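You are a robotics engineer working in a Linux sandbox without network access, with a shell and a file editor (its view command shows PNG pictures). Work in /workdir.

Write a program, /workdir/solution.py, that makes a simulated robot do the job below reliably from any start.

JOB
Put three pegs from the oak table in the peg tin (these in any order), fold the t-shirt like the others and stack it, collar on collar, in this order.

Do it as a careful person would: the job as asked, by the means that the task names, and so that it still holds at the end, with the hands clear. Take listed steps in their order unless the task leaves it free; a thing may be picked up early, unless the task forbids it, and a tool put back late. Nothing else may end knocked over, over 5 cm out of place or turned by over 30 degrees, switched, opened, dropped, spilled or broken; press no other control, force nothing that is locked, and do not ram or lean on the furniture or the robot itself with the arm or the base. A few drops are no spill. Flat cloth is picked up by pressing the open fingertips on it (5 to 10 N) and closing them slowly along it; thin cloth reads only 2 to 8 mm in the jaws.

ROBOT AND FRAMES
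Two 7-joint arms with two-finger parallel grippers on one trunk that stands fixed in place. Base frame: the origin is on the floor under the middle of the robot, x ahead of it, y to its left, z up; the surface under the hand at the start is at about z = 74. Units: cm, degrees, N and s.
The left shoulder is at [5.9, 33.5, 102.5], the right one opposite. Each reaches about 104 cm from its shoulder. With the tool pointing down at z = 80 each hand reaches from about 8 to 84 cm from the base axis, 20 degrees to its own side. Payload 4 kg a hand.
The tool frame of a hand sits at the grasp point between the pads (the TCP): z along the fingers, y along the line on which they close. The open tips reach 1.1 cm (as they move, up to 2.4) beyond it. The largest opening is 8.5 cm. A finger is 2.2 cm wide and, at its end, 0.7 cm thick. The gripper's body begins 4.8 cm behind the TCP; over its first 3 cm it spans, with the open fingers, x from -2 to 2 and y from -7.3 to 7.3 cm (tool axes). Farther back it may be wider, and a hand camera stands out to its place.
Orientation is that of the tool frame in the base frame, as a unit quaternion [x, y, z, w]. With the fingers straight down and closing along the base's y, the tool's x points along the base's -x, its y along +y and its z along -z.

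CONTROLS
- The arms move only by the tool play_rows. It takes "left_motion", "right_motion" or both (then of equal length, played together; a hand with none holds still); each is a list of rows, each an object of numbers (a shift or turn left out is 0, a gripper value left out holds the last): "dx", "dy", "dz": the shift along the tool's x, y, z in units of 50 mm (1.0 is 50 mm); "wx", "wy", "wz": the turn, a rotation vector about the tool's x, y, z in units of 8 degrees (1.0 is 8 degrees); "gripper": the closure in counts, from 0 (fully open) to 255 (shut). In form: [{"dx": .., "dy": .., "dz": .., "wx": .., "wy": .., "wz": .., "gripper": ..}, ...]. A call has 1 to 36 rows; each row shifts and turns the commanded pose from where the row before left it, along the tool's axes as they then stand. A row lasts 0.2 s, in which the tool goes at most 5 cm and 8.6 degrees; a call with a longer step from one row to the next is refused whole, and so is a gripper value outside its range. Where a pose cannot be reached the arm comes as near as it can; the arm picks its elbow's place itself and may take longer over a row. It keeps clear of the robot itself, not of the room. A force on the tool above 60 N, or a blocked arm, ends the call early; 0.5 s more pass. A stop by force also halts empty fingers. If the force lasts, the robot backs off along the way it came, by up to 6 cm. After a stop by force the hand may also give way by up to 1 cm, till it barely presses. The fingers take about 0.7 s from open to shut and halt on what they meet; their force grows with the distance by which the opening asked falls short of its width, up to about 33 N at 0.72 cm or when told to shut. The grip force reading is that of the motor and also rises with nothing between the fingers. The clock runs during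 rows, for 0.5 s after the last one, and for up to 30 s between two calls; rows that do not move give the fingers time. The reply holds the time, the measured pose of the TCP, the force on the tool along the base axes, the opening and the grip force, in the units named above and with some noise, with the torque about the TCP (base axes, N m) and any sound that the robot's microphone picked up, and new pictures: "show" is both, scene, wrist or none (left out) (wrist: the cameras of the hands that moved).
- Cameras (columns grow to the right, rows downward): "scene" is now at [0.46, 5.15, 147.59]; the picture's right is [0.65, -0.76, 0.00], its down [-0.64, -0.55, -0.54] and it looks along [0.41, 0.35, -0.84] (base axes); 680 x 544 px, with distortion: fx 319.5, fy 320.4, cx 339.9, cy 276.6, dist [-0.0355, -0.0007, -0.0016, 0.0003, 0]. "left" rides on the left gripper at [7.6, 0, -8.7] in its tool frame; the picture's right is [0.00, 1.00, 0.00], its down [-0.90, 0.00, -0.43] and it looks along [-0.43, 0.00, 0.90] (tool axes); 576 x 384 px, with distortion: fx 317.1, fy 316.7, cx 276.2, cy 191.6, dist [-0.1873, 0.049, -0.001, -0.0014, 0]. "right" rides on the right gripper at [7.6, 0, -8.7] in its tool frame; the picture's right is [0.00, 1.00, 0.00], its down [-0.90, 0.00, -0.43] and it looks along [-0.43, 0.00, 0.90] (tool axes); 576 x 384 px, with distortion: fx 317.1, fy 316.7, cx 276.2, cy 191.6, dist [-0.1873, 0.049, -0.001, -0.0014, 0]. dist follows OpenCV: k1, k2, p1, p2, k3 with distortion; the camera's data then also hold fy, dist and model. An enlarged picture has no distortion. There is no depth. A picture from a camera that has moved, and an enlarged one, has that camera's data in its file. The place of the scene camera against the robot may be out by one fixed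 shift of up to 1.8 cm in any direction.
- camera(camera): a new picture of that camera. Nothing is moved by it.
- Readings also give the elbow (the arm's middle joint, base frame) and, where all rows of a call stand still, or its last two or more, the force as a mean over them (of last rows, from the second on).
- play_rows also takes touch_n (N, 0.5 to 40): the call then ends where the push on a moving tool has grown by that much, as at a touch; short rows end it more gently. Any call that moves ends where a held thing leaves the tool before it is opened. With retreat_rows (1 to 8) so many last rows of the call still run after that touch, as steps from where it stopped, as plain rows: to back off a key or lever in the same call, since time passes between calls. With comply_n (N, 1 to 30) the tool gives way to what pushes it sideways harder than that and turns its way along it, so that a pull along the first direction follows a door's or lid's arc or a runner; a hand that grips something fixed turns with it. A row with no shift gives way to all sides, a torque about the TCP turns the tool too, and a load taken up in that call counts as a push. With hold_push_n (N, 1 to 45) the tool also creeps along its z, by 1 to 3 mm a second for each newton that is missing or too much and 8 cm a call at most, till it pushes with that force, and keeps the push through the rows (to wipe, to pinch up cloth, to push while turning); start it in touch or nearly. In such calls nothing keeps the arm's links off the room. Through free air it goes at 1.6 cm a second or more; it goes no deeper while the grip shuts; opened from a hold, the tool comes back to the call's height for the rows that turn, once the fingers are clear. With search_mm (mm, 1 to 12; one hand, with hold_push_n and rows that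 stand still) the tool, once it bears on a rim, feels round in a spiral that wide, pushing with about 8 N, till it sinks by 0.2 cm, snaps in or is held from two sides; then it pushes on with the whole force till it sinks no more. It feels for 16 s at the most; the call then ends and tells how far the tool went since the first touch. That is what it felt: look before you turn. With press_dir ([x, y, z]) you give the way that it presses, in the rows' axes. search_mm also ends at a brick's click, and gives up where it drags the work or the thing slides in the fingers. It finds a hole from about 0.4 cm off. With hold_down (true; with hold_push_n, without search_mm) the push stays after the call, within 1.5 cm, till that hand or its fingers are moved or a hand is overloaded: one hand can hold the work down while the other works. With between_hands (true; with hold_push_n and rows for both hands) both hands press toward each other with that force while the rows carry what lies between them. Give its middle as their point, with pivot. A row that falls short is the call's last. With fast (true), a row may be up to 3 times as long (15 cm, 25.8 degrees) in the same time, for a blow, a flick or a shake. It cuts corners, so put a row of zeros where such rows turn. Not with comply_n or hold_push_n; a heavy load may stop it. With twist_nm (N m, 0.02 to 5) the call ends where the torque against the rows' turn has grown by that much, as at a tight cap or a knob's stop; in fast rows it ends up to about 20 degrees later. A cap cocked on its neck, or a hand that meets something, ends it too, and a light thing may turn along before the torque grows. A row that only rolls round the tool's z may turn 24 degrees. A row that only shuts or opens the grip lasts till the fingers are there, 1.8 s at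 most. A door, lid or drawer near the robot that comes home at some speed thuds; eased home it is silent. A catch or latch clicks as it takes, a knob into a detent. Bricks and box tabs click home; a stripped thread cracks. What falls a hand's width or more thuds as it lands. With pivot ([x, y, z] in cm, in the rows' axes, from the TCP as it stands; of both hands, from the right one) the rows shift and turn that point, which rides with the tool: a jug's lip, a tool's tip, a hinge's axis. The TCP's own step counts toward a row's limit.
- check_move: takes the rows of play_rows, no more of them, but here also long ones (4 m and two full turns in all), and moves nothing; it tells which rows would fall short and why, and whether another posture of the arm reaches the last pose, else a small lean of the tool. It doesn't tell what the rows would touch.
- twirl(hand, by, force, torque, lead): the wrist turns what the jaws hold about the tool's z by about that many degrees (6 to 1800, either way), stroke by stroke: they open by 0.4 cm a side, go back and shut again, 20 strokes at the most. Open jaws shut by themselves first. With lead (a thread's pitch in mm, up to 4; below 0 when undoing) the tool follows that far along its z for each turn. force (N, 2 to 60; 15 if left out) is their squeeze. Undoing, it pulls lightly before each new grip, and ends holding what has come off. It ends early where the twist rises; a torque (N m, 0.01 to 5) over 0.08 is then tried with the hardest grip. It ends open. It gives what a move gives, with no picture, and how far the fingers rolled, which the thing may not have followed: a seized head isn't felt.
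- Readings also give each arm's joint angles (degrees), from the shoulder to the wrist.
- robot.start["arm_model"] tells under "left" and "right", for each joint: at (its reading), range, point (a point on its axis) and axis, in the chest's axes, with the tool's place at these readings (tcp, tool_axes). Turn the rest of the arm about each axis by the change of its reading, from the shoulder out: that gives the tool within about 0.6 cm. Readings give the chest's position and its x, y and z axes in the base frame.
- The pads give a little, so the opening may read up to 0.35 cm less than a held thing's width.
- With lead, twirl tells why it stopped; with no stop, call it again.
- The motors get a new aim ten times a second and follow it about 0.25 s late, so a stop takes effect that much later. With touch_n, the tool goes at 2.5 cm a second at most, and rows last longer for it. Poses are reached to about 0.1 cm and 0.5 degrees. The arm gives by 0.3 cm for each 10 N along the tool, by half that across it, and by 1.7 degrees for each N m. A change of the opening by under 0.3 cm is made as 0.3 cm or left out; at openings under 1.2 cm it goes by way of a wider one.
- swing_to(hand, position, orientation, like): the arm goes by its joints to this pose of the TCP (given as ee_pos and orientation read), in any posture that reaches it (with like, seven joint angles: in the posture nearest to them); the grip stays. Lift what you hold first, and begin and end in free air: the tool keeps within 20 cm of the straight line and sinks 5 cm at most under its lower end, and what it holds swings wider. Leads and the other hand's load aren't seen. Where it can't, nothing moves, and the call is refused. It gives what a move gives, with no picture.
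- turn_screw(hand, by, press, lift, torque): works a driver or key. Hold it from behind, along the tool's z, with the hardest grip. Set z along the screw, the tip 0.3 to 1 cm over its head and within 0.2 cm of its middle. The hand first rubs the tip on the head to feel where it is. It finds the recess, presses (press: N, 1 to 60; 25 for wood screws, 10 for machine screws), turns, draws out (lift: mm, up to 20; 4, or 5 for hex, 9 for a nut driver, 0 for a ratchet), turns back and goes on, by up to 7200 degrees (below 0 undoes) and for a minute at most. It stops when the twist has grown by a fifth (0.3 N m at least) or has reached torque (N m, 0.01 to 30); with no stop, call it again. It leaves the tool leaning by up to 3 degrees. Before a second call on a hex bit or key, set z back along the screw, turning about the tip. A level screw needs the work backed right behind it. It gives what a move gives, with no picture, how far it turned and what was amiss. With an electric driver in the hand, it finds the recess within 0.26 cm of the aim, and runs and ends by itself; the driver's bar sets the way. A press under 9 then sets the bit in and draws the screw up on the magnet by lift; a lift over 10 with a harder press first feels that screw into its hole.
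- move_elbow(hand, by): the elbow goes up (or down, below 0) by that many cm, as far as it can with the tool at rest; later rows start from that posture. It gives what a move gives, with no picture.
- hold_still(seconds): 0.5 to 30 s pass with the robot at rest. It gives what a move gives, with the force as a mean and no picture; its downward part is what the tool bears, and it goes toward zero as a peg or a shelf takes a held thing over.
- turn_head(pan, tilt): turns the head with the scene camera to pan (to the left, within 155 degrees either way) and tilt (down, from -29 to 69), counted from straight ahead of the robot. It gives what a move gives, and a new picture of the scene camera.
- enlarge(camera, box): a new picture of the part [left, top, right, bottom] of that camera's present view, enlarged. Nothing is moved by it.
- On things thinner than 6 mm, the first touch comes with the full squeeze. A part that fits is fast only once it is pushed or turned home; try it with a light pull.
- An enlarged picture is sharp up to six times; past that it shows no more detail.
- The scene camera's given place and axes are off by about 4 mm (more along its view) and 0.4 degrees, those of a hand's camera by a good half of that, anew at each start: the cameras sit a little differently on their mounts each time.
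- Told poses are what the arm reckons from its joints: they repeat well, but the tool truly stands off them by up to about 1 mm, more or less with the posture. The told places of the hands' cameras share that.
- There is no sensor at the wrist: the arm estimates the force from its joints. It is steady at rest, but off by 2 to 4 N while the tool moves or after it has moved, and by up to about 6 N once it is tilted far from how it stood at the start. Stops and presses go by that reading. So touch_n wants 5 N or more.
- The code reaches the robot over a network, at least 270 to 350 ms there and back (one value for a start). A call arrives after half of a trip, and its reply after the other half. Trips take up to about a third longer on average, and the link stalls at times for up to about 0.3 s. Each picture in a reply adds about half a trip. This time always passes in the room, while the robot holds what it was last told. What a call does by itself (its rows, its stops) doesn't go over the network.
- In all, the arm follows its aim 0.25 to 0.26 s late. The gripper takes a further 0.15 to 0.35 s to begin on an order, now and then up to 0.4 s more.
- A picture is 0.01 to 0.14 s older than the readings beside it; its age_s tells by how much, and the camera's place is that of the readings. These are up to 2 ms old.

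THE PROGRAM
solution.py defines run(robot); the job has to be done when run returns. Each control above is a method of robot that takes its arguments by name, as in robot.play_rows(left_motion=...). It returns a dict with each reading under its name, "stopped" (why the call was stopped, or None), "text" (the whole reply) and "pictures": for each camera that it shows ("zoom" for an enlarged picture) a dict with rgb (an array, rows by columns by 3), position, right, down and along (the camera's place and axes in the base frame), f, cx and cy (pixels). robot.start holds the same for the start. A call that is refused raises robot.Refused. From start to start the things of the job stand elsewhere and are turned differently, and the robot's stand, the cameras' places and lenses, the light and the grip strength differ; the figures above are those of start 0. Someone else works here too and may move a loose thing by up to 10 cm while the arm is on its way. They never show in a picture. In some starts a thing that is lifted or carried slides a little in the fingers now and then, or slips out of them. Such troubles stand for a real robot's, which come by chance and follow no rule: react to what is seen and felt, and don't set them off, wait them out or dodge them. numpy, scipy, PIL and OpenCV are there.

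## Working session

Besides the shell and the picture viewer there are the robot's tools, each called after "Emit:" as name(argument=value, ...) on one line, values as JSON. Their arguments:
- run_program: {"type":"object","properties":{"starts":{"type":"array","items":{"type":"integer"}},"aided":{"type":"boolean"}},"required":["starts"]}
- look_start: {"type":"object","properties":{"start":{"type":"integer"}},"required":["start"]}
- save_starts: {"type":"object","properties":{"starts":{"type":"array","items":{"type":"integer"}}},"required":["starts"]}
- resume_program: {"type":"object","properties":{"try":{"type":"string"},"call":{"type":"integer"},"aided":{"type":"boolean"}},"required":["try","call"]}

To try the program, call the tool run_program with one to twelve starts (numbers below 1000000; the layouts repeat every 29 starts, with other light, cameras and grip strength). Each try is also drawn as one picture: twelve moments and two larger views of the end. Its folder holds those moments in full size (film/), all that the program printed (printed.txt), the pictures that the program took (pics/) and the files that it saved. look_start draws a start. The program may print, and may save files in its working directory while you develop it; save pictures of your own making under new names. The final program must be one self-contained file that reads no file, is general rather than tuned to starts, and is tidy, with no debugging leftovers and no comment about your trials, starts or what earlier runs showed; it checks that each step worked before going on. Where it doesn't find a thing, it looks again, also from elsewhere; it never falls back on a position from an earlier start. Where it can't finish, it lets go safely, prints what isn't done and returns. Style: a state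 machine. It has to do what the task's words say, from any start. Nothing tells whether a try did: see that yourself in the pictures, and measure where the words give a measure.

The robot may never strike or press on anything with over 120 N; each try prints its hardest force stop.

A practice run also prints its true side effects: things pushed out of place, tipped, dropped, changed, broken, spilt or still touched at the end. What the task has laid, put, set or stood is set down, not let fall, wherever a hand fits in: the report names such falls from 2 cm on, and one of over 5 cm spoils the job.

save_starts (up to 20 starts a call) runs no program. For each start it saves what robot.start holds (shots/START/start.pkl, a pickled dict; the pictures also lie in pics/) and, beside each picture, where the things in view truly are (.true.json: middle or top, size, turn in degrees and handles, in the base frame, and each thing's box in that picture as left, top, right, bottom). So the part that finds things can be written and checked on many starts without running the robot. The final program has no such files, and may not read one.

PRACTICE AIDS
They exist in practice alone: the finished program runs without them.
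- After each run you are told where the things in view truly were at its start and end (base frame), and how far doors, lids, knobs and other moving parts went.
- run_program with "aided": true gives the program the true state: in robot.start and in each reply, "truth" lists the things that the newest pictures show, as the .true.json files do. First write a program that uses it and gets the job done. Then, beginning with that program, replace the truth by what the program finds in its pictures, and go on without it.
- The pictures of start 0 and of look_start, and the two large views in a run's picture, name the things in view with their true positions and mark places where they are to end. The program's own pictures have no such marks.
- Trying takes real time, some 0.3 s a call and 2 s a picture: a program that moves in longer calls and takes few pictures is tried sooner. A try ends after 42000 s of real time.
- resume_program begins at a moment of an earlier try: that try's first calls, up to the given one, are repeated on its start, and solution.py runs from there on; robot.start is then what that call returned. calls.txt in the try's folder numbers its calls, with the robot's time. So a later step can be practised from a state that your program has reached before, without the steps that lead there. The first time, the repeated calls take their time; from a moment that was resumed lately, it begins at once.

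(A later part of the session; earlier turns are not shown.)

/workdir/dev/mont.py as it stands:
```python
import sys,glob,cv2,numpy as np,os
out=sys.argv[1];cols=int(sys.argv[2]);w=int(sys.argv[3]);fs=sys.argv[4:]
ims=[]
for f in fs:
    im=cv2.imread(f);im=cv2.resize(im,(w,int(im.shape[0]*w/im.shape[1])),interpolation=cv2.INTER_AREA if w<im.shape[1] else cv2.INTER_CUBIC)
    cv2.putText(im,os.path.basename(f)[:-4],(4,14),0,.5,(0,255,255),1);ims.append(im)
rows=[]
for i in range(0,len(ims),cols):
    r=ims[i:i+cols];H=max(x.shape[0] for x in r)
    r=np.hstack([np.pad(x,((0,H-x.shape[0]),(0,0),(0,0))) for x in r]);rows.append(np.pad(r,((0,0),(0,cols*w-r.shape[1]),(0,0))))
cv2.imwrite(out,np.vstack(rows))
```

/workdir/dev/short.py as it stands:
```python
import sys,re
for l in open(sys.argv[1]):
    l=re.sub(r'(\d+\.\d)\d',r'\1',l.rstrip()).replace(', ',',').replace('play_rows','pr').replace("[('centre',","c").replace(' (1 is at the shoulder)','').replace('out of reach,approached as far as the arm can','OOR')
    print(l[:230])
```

View /workdir/tmp/a.png

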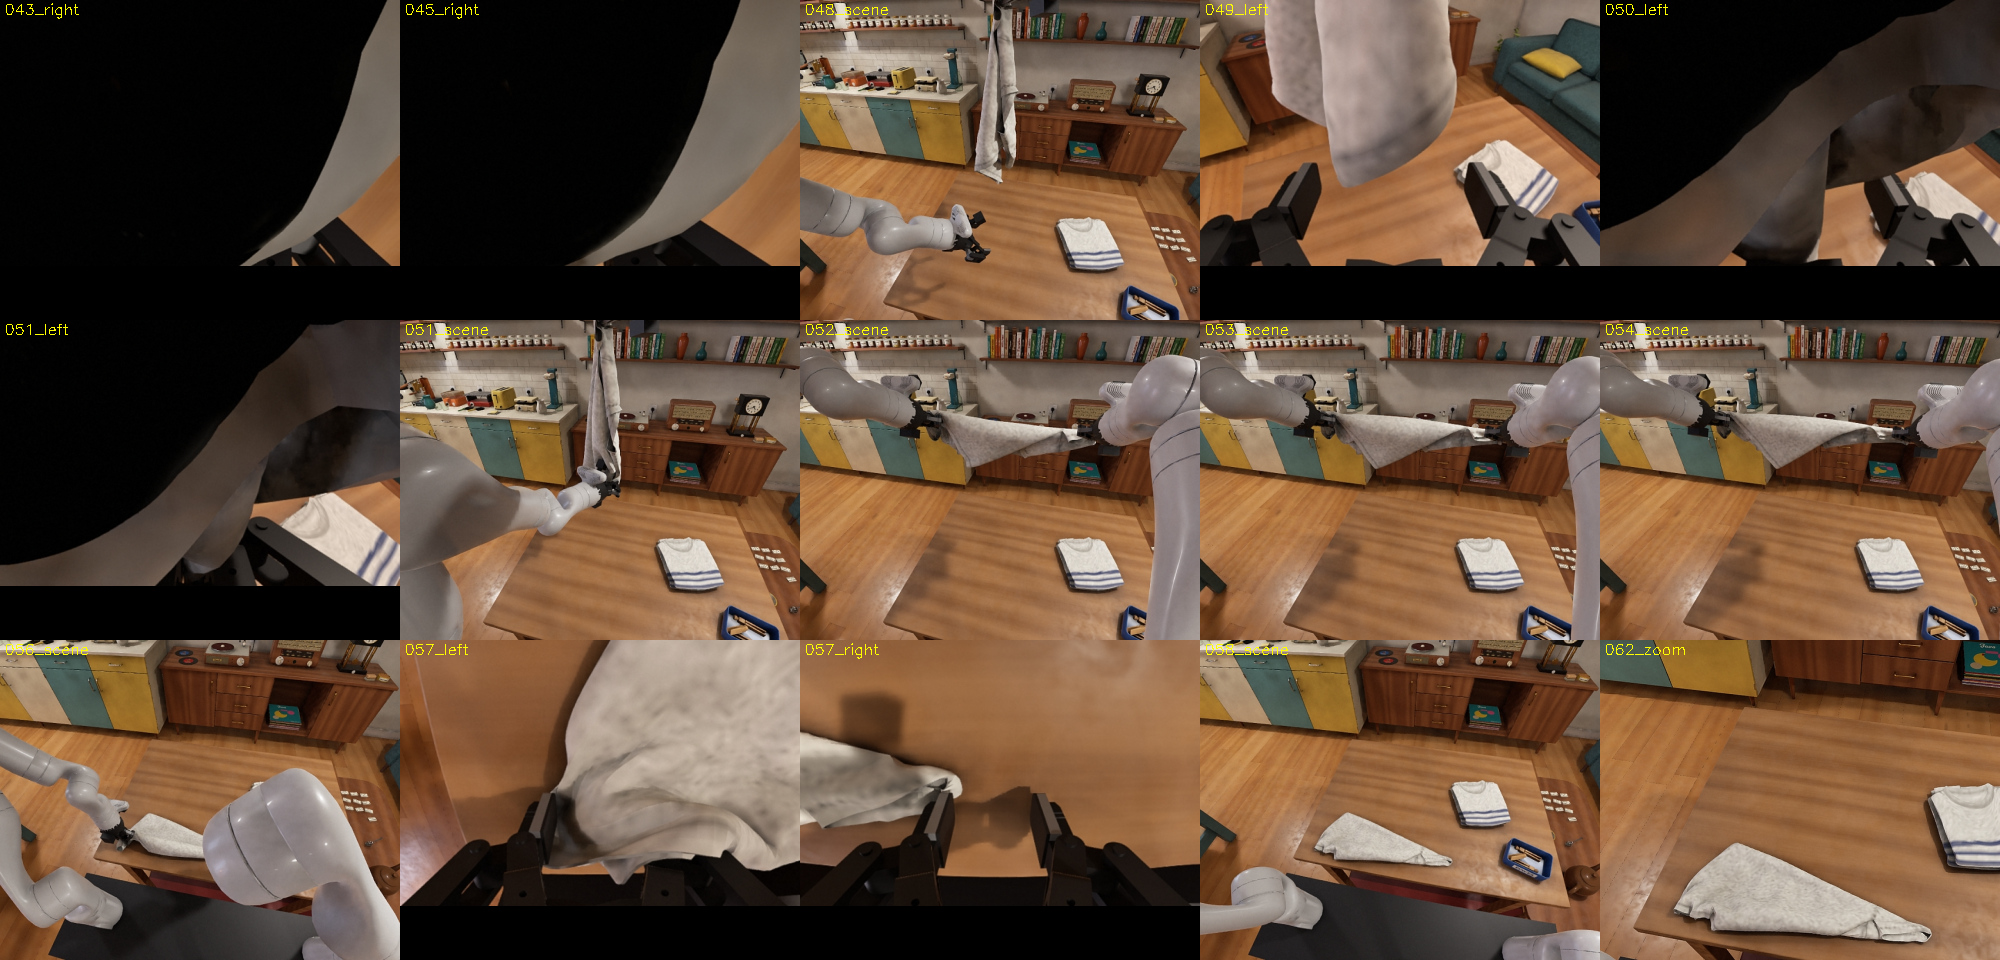

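View /workdir/tmp/b.png

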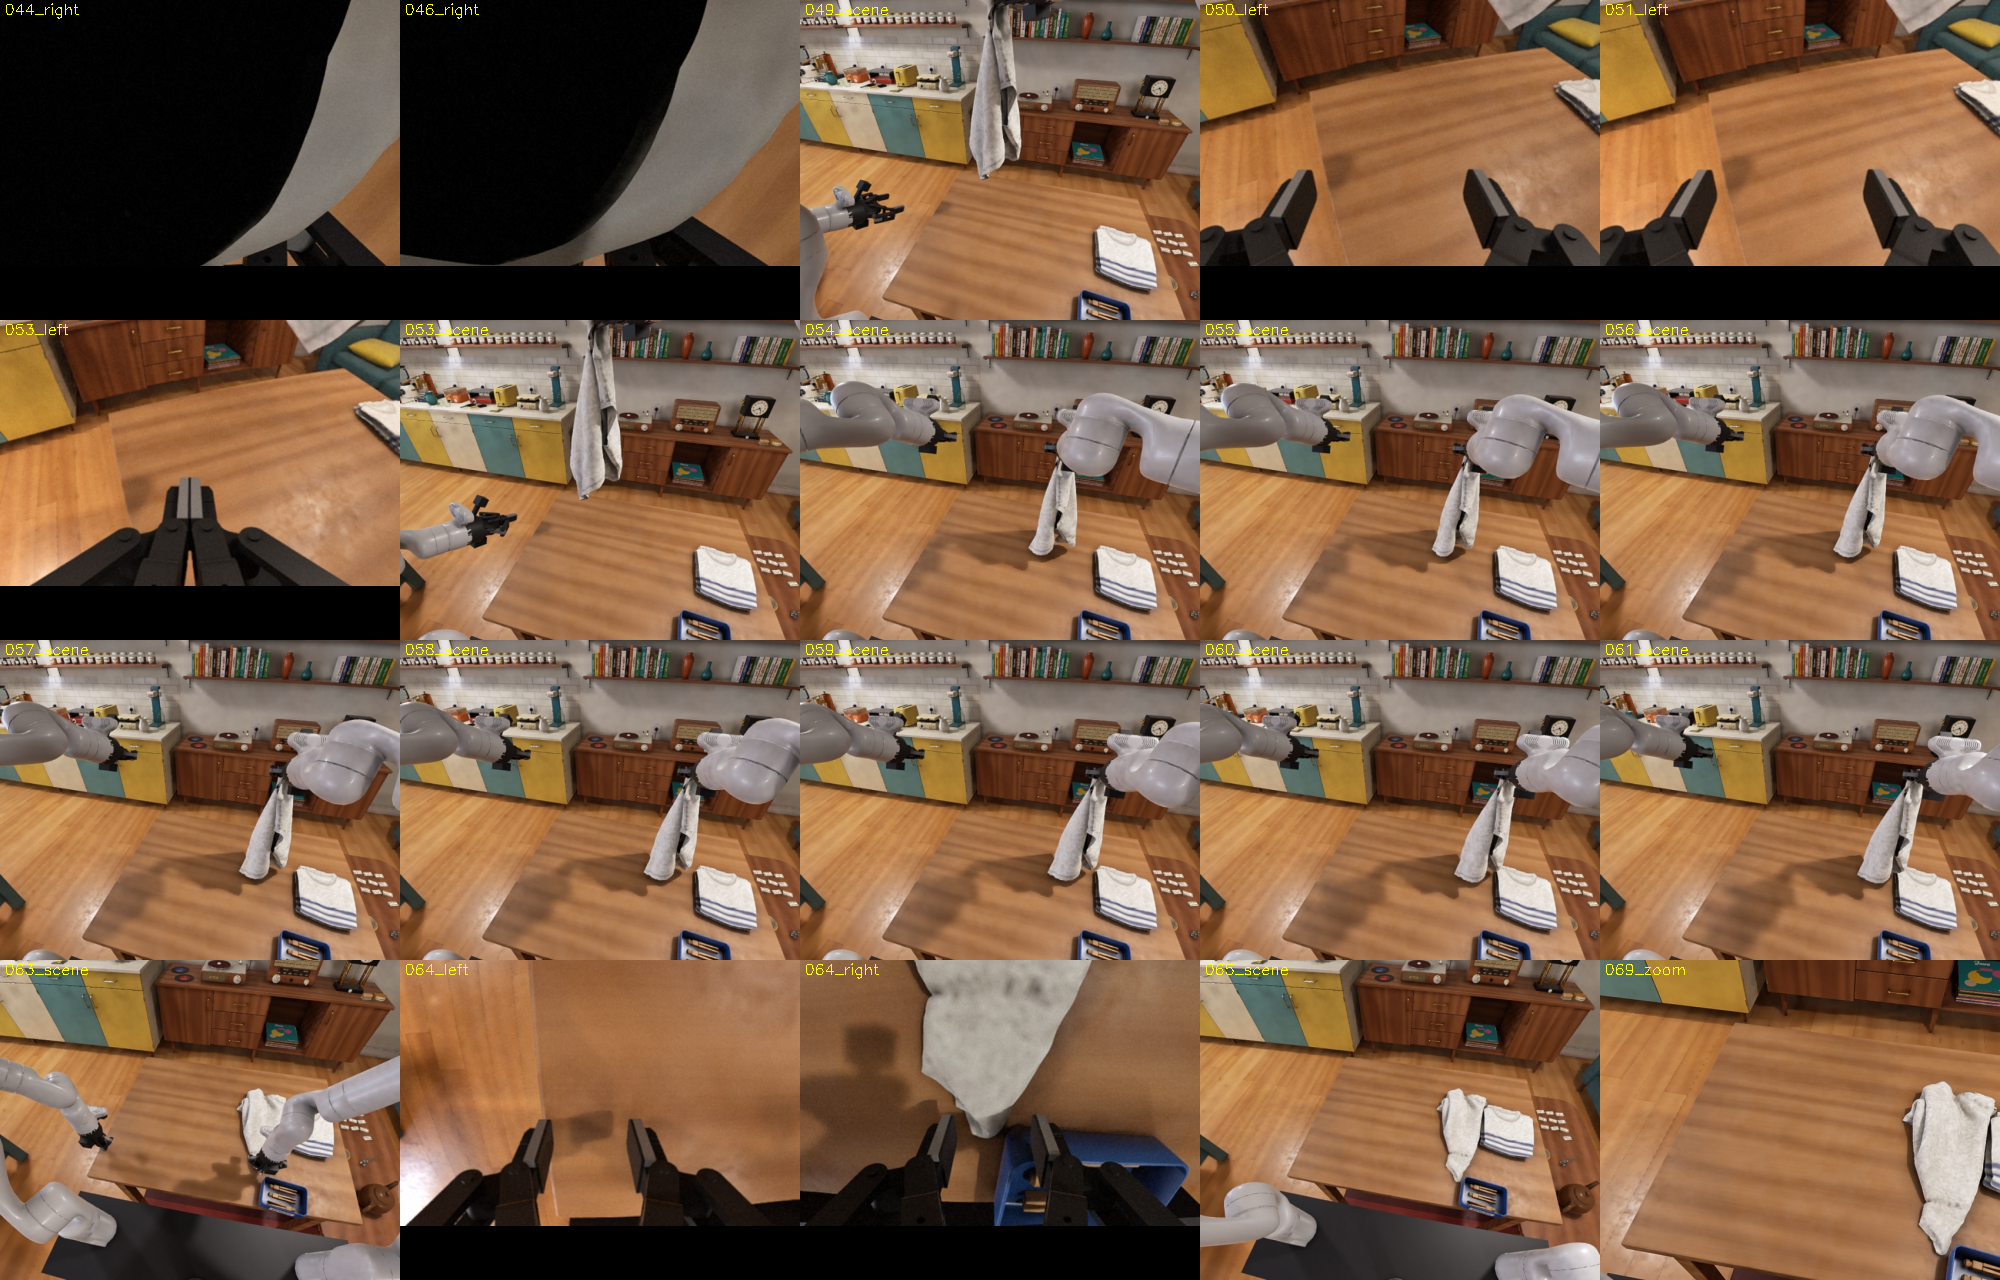

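```bash
cd /workdir; f(){ ls runs/006_start$1/pics/*.png | awk -F/ -v k=$2 '{n=substr($4,1,3)+0; if(n>k)print}' | grep -E "$3"; }; python3 dev/mont.py tmp/a.png 6 340 $(f 20 38 'scene|zoom'|head -6) $(f 13 40 'scene|zoom'|head -6) $(f 7 40 'scene|zoom'|head -6) $(f 17 40 'scene|zoom'|head -12); for s in 20 13 7 17; do echo == $s; sed -n '/EXP/,$p' runs/006_start$s/log.txt > tmp/l.txt; python3 dev/short.py tmp/l.txt | grep -v -E '\["stopped|stops so far' | sed -E 's/ F\[[^]]*\]//g; s/ real=[0-9]*//; s/ top .*//' | head -$([ $s = 17 ] && echo 40 || echo 24) | cut -c1-150; done
```

```text
== 20
EXP 1
#29 pr t=83.1 l:[48.4,4.4,92.3] o8.5 r:[38.3,-24.6,101.3] o8.5
     ['right hand OOR: row 10 (row 10: joint 4 at its end; short by 1.1 cm and 4.0 degrees)','the left wrist leant on something,up to 7 N']
#30 pr t=84.8 l:[52.3,16.0,83.4] o8.5 r:[38.3,-24.6,101.3] o8.5
#31 pr t=90.6 l:[52.3,15.9,83.5] o0.6 r:[38.3,-24.6,101.3] o8.5
#32 pr t=93.9 l:[55.1,16.0,131.9] o0.6 r:[38.3,-24.6,101.3] o8.5
   SHIRT [[59.7,14.9,120.3],[61.5,10.4,105.0],[51.8,14.9,93.5],[64.5,20.0,113.6]] neck [58.7,19.9,104.2] open 0.1
#33 turn_head t=95.5 l:[55.1,15.9,131.9] o0.6 r:[38.3,-24.6,101.3] o8.5
   SHIRT [[59.6,14.9,120.3],[60.6,10.5,104.9],[51.8,15.1,93.4],[65.0,18.7,113.4]] neck [57.7,20.5,104.2] open 0.1
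#34 pr t=97.8 l:[55.1,15.9,131.9] o0.6 r:[38.6,-23.7,101.4] o8.5
     ['right hand OOR: row 1 (row 1: joint 4 at its end; short by 3.1 cm and 4.0 degrees)']
   SHIRT [[59.6,14.9,120.3],[60.7,10.4,104.9],[51.7,15.1,93.4],[64.6,19.1,113.3]] neck [57.6,20.4,104.1] open 0.1
#35 pr t=99.0 l:[55.1,15.9,131.9] o0.6 r:[38.9,-22.8,101.4] o8.5
     ['right hand OOR: row 1 (row 1: joint 4 at its end; short by 2.9 cm and 2.0 degrees)']
#36 pr t=101.5 l:[55.1,15.9,131.9] o0.6 r:[38.9,-22.8,101.4] o0.0
   SHIRT [[59.6,14.9,120.3],[60.7,10.4,104.9],[51.7,15.1,93.4],[64.7,19.0,113.4]] neck [57.6,20.4,104.1] open 0.1
#37 pr t=104.4 l:[55.1,16.0,131.8] o6.5 r:[38.9,-22.8,101.4] o0.0
#38 pr t=109.3 l:[41.9,49.7,99.8] o8.5 r:[38.9,-22.9,101.4] o0.0
   SHIRT [[62.1,8.6,75.7],[64.2,11.0,74.2],[49.8,14.6,74.1],[72.8,20.1,74.1]] neck [61.5,17.8,74.1] open 0.2
#39 pr t=113.7 l:[41.9,49.8,99.8] o8.5 r:[54.8,16.0,155.0] o0.0
   SHIRT [[62.1,8.6,75.7],[64.2,11.0,74.2],[49.8,14.6,74.1],[72.8,20.1,74.1]] neck [61.5,17.8,74.1] open 0.2
#40 turn_head t=115.1 l:[41.9,49.8,99.8] o8.5 r:[54.8,16.0,155.0] o0.0
   SHIRT [[62.1,8.6,75.7],[64.2,11.0,74.2],[49.8,14.6,74.1],[72.8,20.1,74.1]] neck [61.5,17.8,74.1] open 0.2
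#41 pr t=117.2 l:[44.7,45.3,96.4] o8.5 r:[54.8,16.0,155.0] o0.0
== 13
EXP 3
#28 pr t=92.5 l:[20.3,64.1,109.9] o8.5 r:[27.8,-40.3,104.2] o8.5
     ['right hand OOR: row 4 (row 4: joint 6,7 at its end; short by 0.8 cm and 3.0 degrees)']
#29 pr t=97.5 l:[20.3,64.2,109.9] o8.5 r:[56.3,1.6,77.1] o4.5
#30 pr t=99.1 l:[20.2,64.2,109.9] o8.5 r:[56.3,1.7,76.5] o4.5 stopped in row 4 (right hand): the force on the tool changed by as much as was asked; th
#31 pr t=107.1 l:[20.2,64.2,109.9] o8.5 r:[56.5,1.8,76.7] o0.5
#32 pr t=111.9 l:[20.3,64.1,109.9] o8.5 r:[55.4,11.9,154.4] o0.4
   SHIRT [[58.7,14.1,117.6],[56.9,15.1,101.3],[63.0,11.0,105.8],[57.1,13.5,152.1]] neck [53.7,8.2,130.6] open 0.1
#33 turn_head t=113.5 l:[20.2,64.2,109.9] o8.5 r:[55.4,11.9,154.4] o0.4
   SHIRT [[58.8,14.0,117.5],[56.6,15.3,101.2],[62.9,11.4,105.7],[57.1,13.6,152.2]] neck [54.6,7.8,130.5] open 0.1
#34 pr t=117.0 l:[35.1,34.6,108.7] o8.5 r:[55.4,11.9,154.4] o0.4
     ['left hand OOR: row 9 (row 9: joint 4 at its end; short by 3.6 cm and 7.0 degrees)']
   SHIRT [[58.6,13.9,117.5],[56.4,15.2,101.2],[62.6,11.3,105.7],[57.1,13.6,152.2]] neck [54.4,7.8,130.6] open 0.1
#35 pr t=118.2 l:[35.3,34.4,108.7] o8.5 r:[55.4,11.9,154.4] o0.4
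     ['left hand OOR: row 1 (row 1: joint 4 at its end; short by 3.6 cm and 4.0 degrees)']
#36 pr t=120.5 l:[35.3,34.4,108.7] o0.0 r:[55.4,11.9,154.4] o0.4
   SHIRT [[58.6,13.9,117.5],[56.3,15.2,101.2],[62.6,11.4,105.7],[57.1,13.6,152.2]] neck [54.4,7.8,130.6] open 0.1
#37 pr t=122.6 l:[35.3,34.4,108.7] o0.0 r:[55.4,11.9,154.4] o6.4
#38 pr t=130.8 l:[35.3,34.4,108.7] o0.0 r:[41.1,-23.0,106.2] o8.4
     ['right hand OOR: row 22 (row 22: joint 4 at its end; short by 2.2 cm and 0.0 degrees)']
   SHIRT [[56.5,12.0,74.7],[55.3,11.9,74.1],[66.0,16.9,74.1],[53.0,14.2,79.9]] neck [56.2,7.6,75.3] open 0.1
#39 pr t=135.2 l:[54.9,11.4,154.9] o0.0 r:[41.1,-23.0,106.2] o8.4
   SHIRT [[56.5,12.0,74.7],[55.3,11.9,74.1],[66.0,16.9,74.1],[53.0,14.2,79.9]] neck [56.2,7.6,75.3] open 0.1
#40 turn_head t=136.5 l:[55.0,11.4,154.9] o0.0 r:[41.1,-23.0,106.2] o8.4
== 7
EXP 6
#28 pr t=99.2 l:[47.7,20.6,98.0] o8.5 r:[35.7,-34.2,102.8] o8.5
     ['right hand OOR: row 14 (row 14: joint 4 at its end; short by 3.2 cm and 8.0 degrees)']
#29 pr t=101.0 l:[54.6,10.2,83.4] o8.5 r:[35.7,-34.2,102.8] o8.5
#30 pr t=106.8 l:[54.5,10.2,83.4] o0.5 r:[35.7,-34.2,102.8] o8.5
#31 pr t=110.8 l:[55.0,10.1,131.8] o0.5 r:[35.7,-34.2,102.8] o8.5
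   SHIRT [[59.0,9.8,117.9],[64.6,7.5,101.9],[51.8,10.2,93.8],[63.3,6.9,112.9]] neck [58.0,14.5,105.0] open 0.1
#32 turn_head t=112.3 l:[55.1,10.1,131.8] o0.5 r:[35.7,-34.2,102.8] o8.5
   SHIRT [[59.0,9.9,117.8],[64.4,7.6,101.8],[51.7,10.6,93.8],[63.3,7.0,112.9]] neck [58.0,14.6,105.0] open 0.1
#33 pr t=113.5 l:[55.1,10.1,131.8] o0.5 r:[36.2,-33.4,103.0] o8.5
     ['right hand OOR: row 1 (row 1: joint 4 at its end; short by 3.1 cm and 3.0 degrees)']
   SHIRT [[59.0,9.8,117.8],[64.4,7.5,101.8],[51.7,10.5,93.8],[63.3,6.9,112.9]] neck [57.9,14.6,105.0] open 0.1
#34 pr t=114.7 l:[55.1,10.1,131.8] o0.5 r:[36.8,-32.6,103.2] o8.5
     ['right hand OOR: row 1 (row 1: joint 4 at its end; short by 2.9 cm and 2.0 degrees)']
#35 pr t=116.9 l:[55.1,10.1,131.8] o0.5 r:[36.8,-32.6,103.2] o0.0
   SHIRT [[59.0,9.8,117.8],[64.4,7.5,101.8],[51.7,10.5,93.8],[63.3,6.9,112.9]] neck [57.9,14.6,105.0] open 0.1
#36 pr t=119.8 l:[55.1,10.1,131.8] o6.5 r:[36.8,-32.6,103.2] o0.0
#37 pr t=125.2 l:[41.9,44.5,100.2] o8.5 r:[36.8,-32.6,103.2] o0.0
   SHIRT [[61.9,7.9,74.8],[65.3,6.9,74.2],[51.0,10.4,74.1],[72.5,9.4,74.3]] neck [60.7,13.6,74.2] open 0.1
#38 pr t=129.5 l:[41.9,44.5,100.2] o8.5 r:[54.7,10.1,155.1] o0.0
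   SHIRT [[61.9,7.9,74.8],[65.3,6.9,74.2],[51.0,10.4,74.1],[72.5,9.4,74.3]] neck [60.7,13.6,74.2] open 0.1
#39 turn_head t=130.8 l:[41.9,44.5,100.2] o8.5 r:[54.9,10.1,155.1] o0.0
   SHIRT [[61.9,7.9,74.8],[65.3,6.9,74.2],[51.0,10.4,74.1],[72.5,9.4,74.3]] neck [60.7,13.6,74.2] open 0.1
#40 pr t=132.9 l:[42.5,41.8,98.4] o8.5 r:[54.9,10.1,155.1] o0.0
== 17
EXP 5
#28 pr t=95.6 l:[42.0,47.8,99.9] o8.5 r:[62.5,3.1,95.1] o8.4
#29 pr t=100.0 l:[42.0,47.8,99.9] o8.5 r:[62.1,4.0,77.1] o4.4
#30 pr t=101.8 l:[42.0,47.8,99.9] o8.5 r:[62.2,4.1,76.5] o4.4 stopped in row 4 (right hand): the force on the tool changed by as much as was asked; th
#31 pr t=110.3 l:[42.0,47.8,99.9] o8.5 r:[62.3,4.1,76.6] o0.3
#32 pr t=115.4 l:[42.0,47.8,99.9] o8.5 r:[55.0,13.6,154.5] o0.3
   SHIRT [[56.3,14.8,119.3],[55.1,16.8,103.1],[60.2,11.9,107.2],[56.0,14.7,152.3]] neck [52.5,11.5,131.2] open 0.1
#33 turn_head t=117.0 l:[42.0,47.8,99.9] o8.5 r:[54.9,13.6,154.6] o0.3
   SHIRT [[56.7,15.1,119.4],[55.5,16.6,103.2],[60.9,12.6,107.2],[56.0,14.7,152.4]] neck [53.2,10.9,131.3] open 0.1
#34 pr t=124.5 l:[15.3,68.3,111.9] o8.5 r:[30.1,-7.8,76.9] o0.3
#35 turn_head t=126.1 l:[15.3,68.3,111.9] o8.5 r:[30.1,-7.7,77.0] o0.3
#36 pr t=128.0 l:[15.3,68.3,111.9] o8.5 r:[30.1,-7.7,76.9] o4.5
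#37 pr t=133.8 l:[15.3,68.2,112.0] o8.5 r:[15.4,-68.1,111.9] o4.5
   SHIRT [[56.2,14.3,74.5],[61.6,25.3,74.1],[65.0,23.1,74.1],[29.4,-9.3,74.7]] neck [49.1,2.5,74.6] open 0.3
#38 hold_still t=135.8 l:[15.3,68.2,112.0] o8.5 r:[15.4,-68.1,111.9] o4.5
#39 hold_still t=137.7 l:[15.3,68.2,112.0] o8.5 r:[15.4,-68.1,111.9] o4.5
#40 hold_still t=139.5 l:[15.3,68.2,112.0] o8.5 r:[15.4,-68.1,111.9] o4.5
#42 pr t=144.8 l:[63.2,21.6,77.0] o4.5 r:[15.4,-68.1,111.9] o4.5
#43 pr t=146.4 l:[63.3,21.6,76.8] o4.5 r:[15.4,-68.1,111.9] o4.5 stopped in row 3 (left hand): the force on the tool changed by as much as was asked; 
#44 pr t=155.0 l:[63.4,21.6,76.9] o0.6 r:[15.4,-68.1,111.9] o4.5
#45 pr t=160.1 l:[55.0,13.6,154.6] o0.2 r:[15.4,-68.1,111.9] o4.5
   SHIRT [[58.1,14.1,107.2],[54.1,19.2,124.0],[58.7,14.7,154.8],[53.1,4.9,106.3]] neck [60.8,13.4,128.3] open 0.1
#46 turn_head t=161.8 l:[55.0,13.7,154.5] o0.2 r:[15.4,-68.1,111.9] o4.5
   SHIRT [[60.9,15.4,107.4],[55.2,19.5,123.9],[58.7,14.8,154.8],[56.1,6.6,105.8]] neck [61.9,13.8,128.4] open 0.0
#47 pr t=169.1 l:[30.1,41.7,77.1] o0.2 r:[15.4,-68.1,111.9] o4.5
#48 turn_head t=170.7 l:[30.1,41.6,77.1] o0.2 r:[15.4,-68.1,111.9] o4.5
#49 pr t=172.7 l:[30.1,41.7,77.0] o4.4 r:[15.4,-68.1,111.9] o4.5
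#50 pr t=176.5 l:[15.3,68.2,111.9] o4.4 r:[15.4,-68.1,111.9] o4.5
   SHIRT [[63.8,17.5,74.9],[42.8,18.0,74.2],[32.7,43.6,75.4],[63.8,8.3,74.9]] neck [50.2,25.3,74.3] open 0.3
#51 hold_still t=178.6 l:[15.3,68.2,111.9] o4.4 r:[15.4,-68.1,111.9] o4.5
#52 hold_still t=180.6 l:[15.3,68.2,111.9] o4.4 r:[15.4,-68.1,111.9] o4.5
#53 hold_still t=182.5 l:[15.3,68.2,111.9] o4.4 r:[15.4,-68.1,111.9] o4.5
```

View /workdir/tmp/a.png

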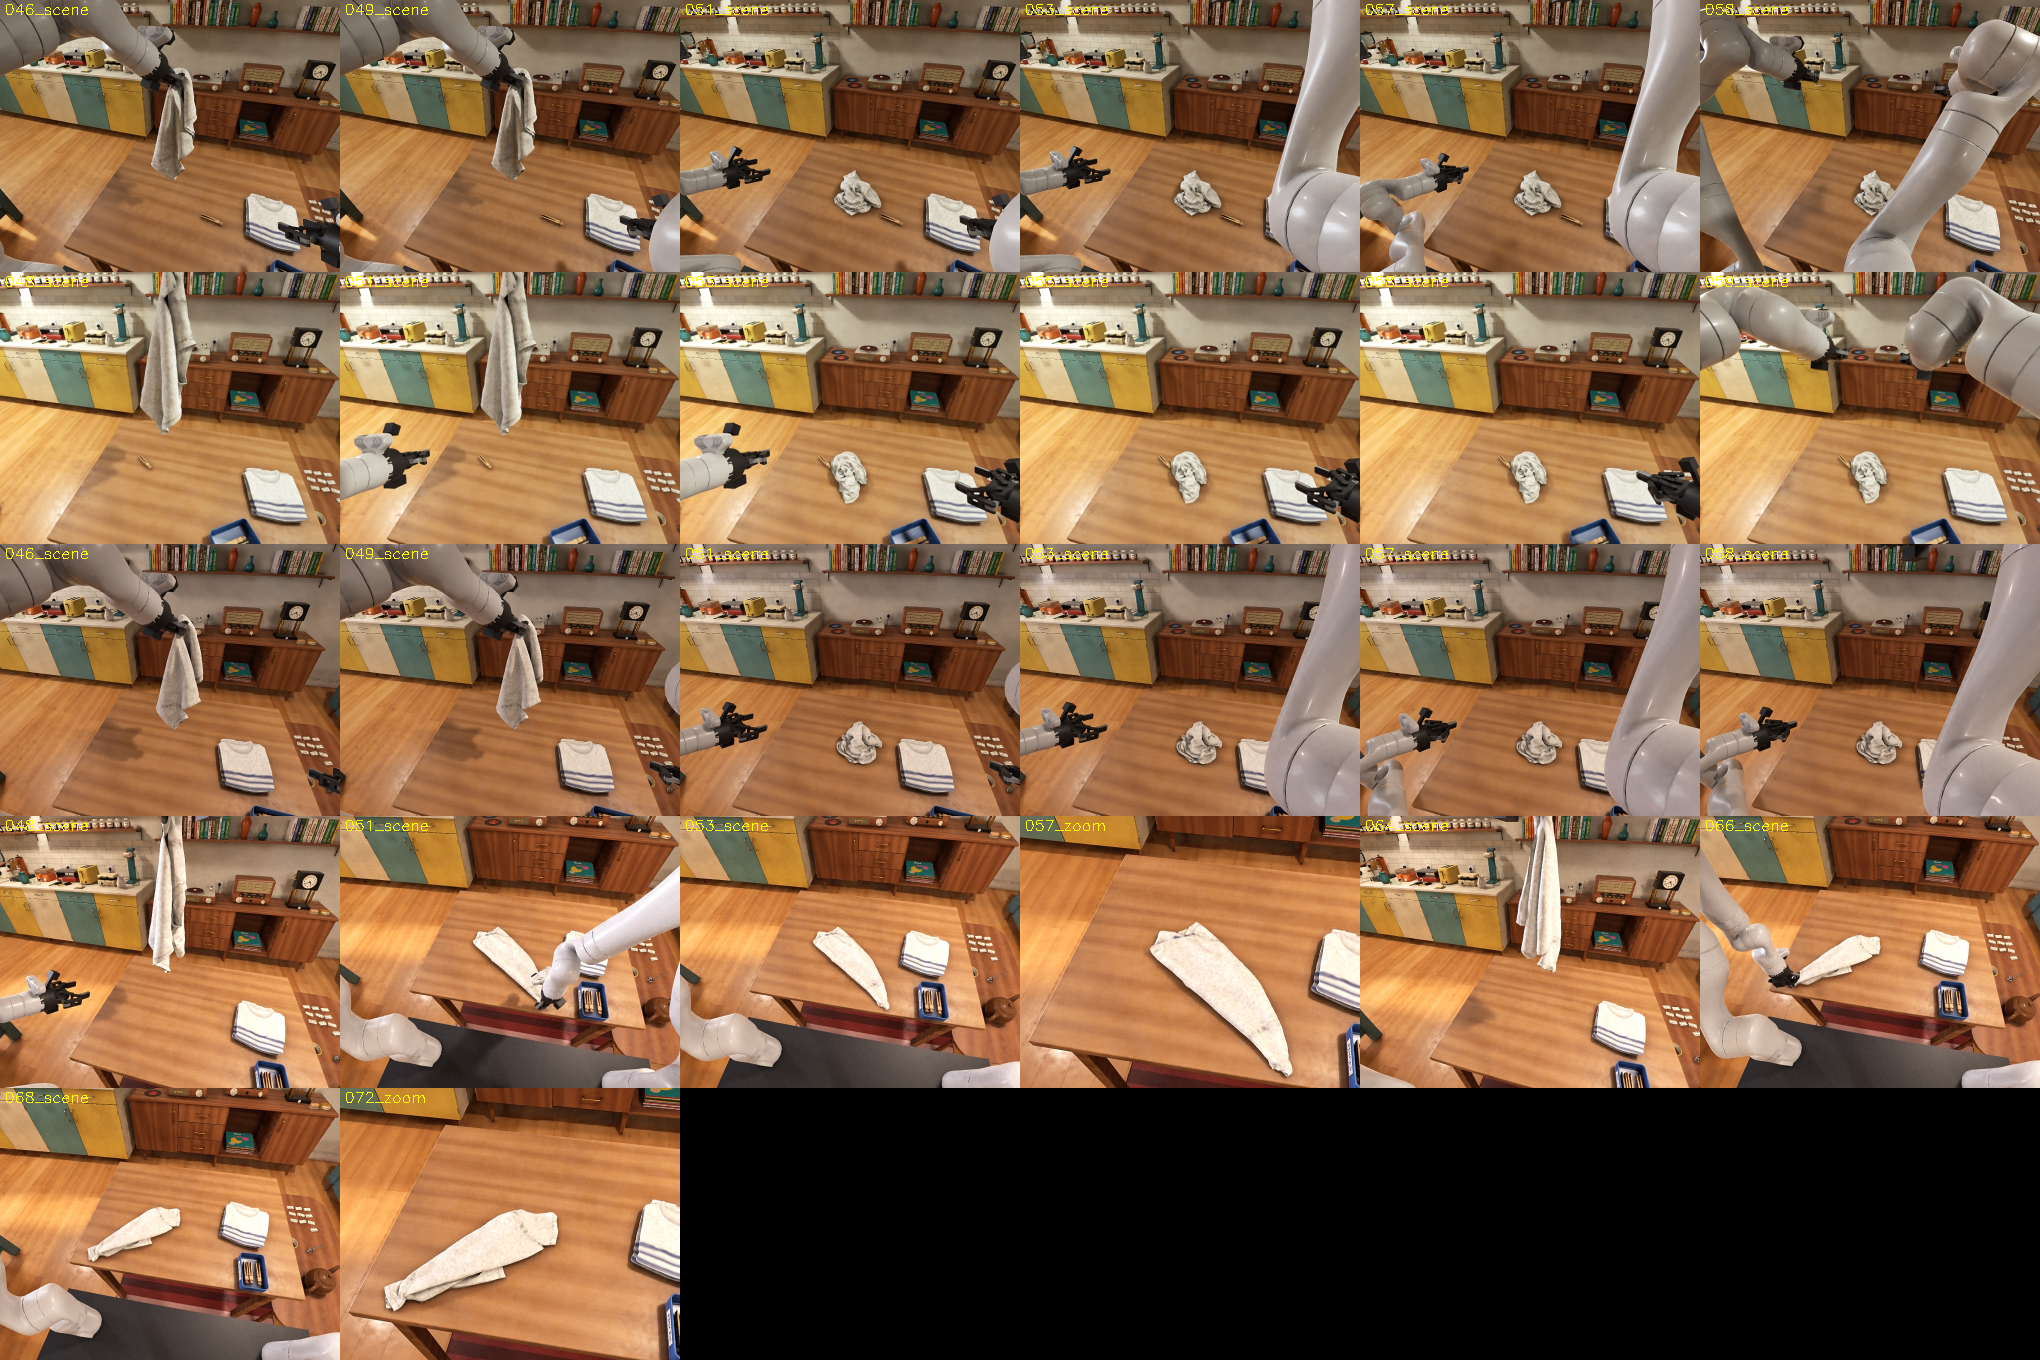

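```bash
cd /workdir; python3 dev/mont.py tmp/a.png 5 400 $(ls runs/006_start20/pics/*.png | sed -n 4,13p) $(ls runs/006_start19/pics/*.png | sed -n 4,13p)
```

```text
(no output)
```

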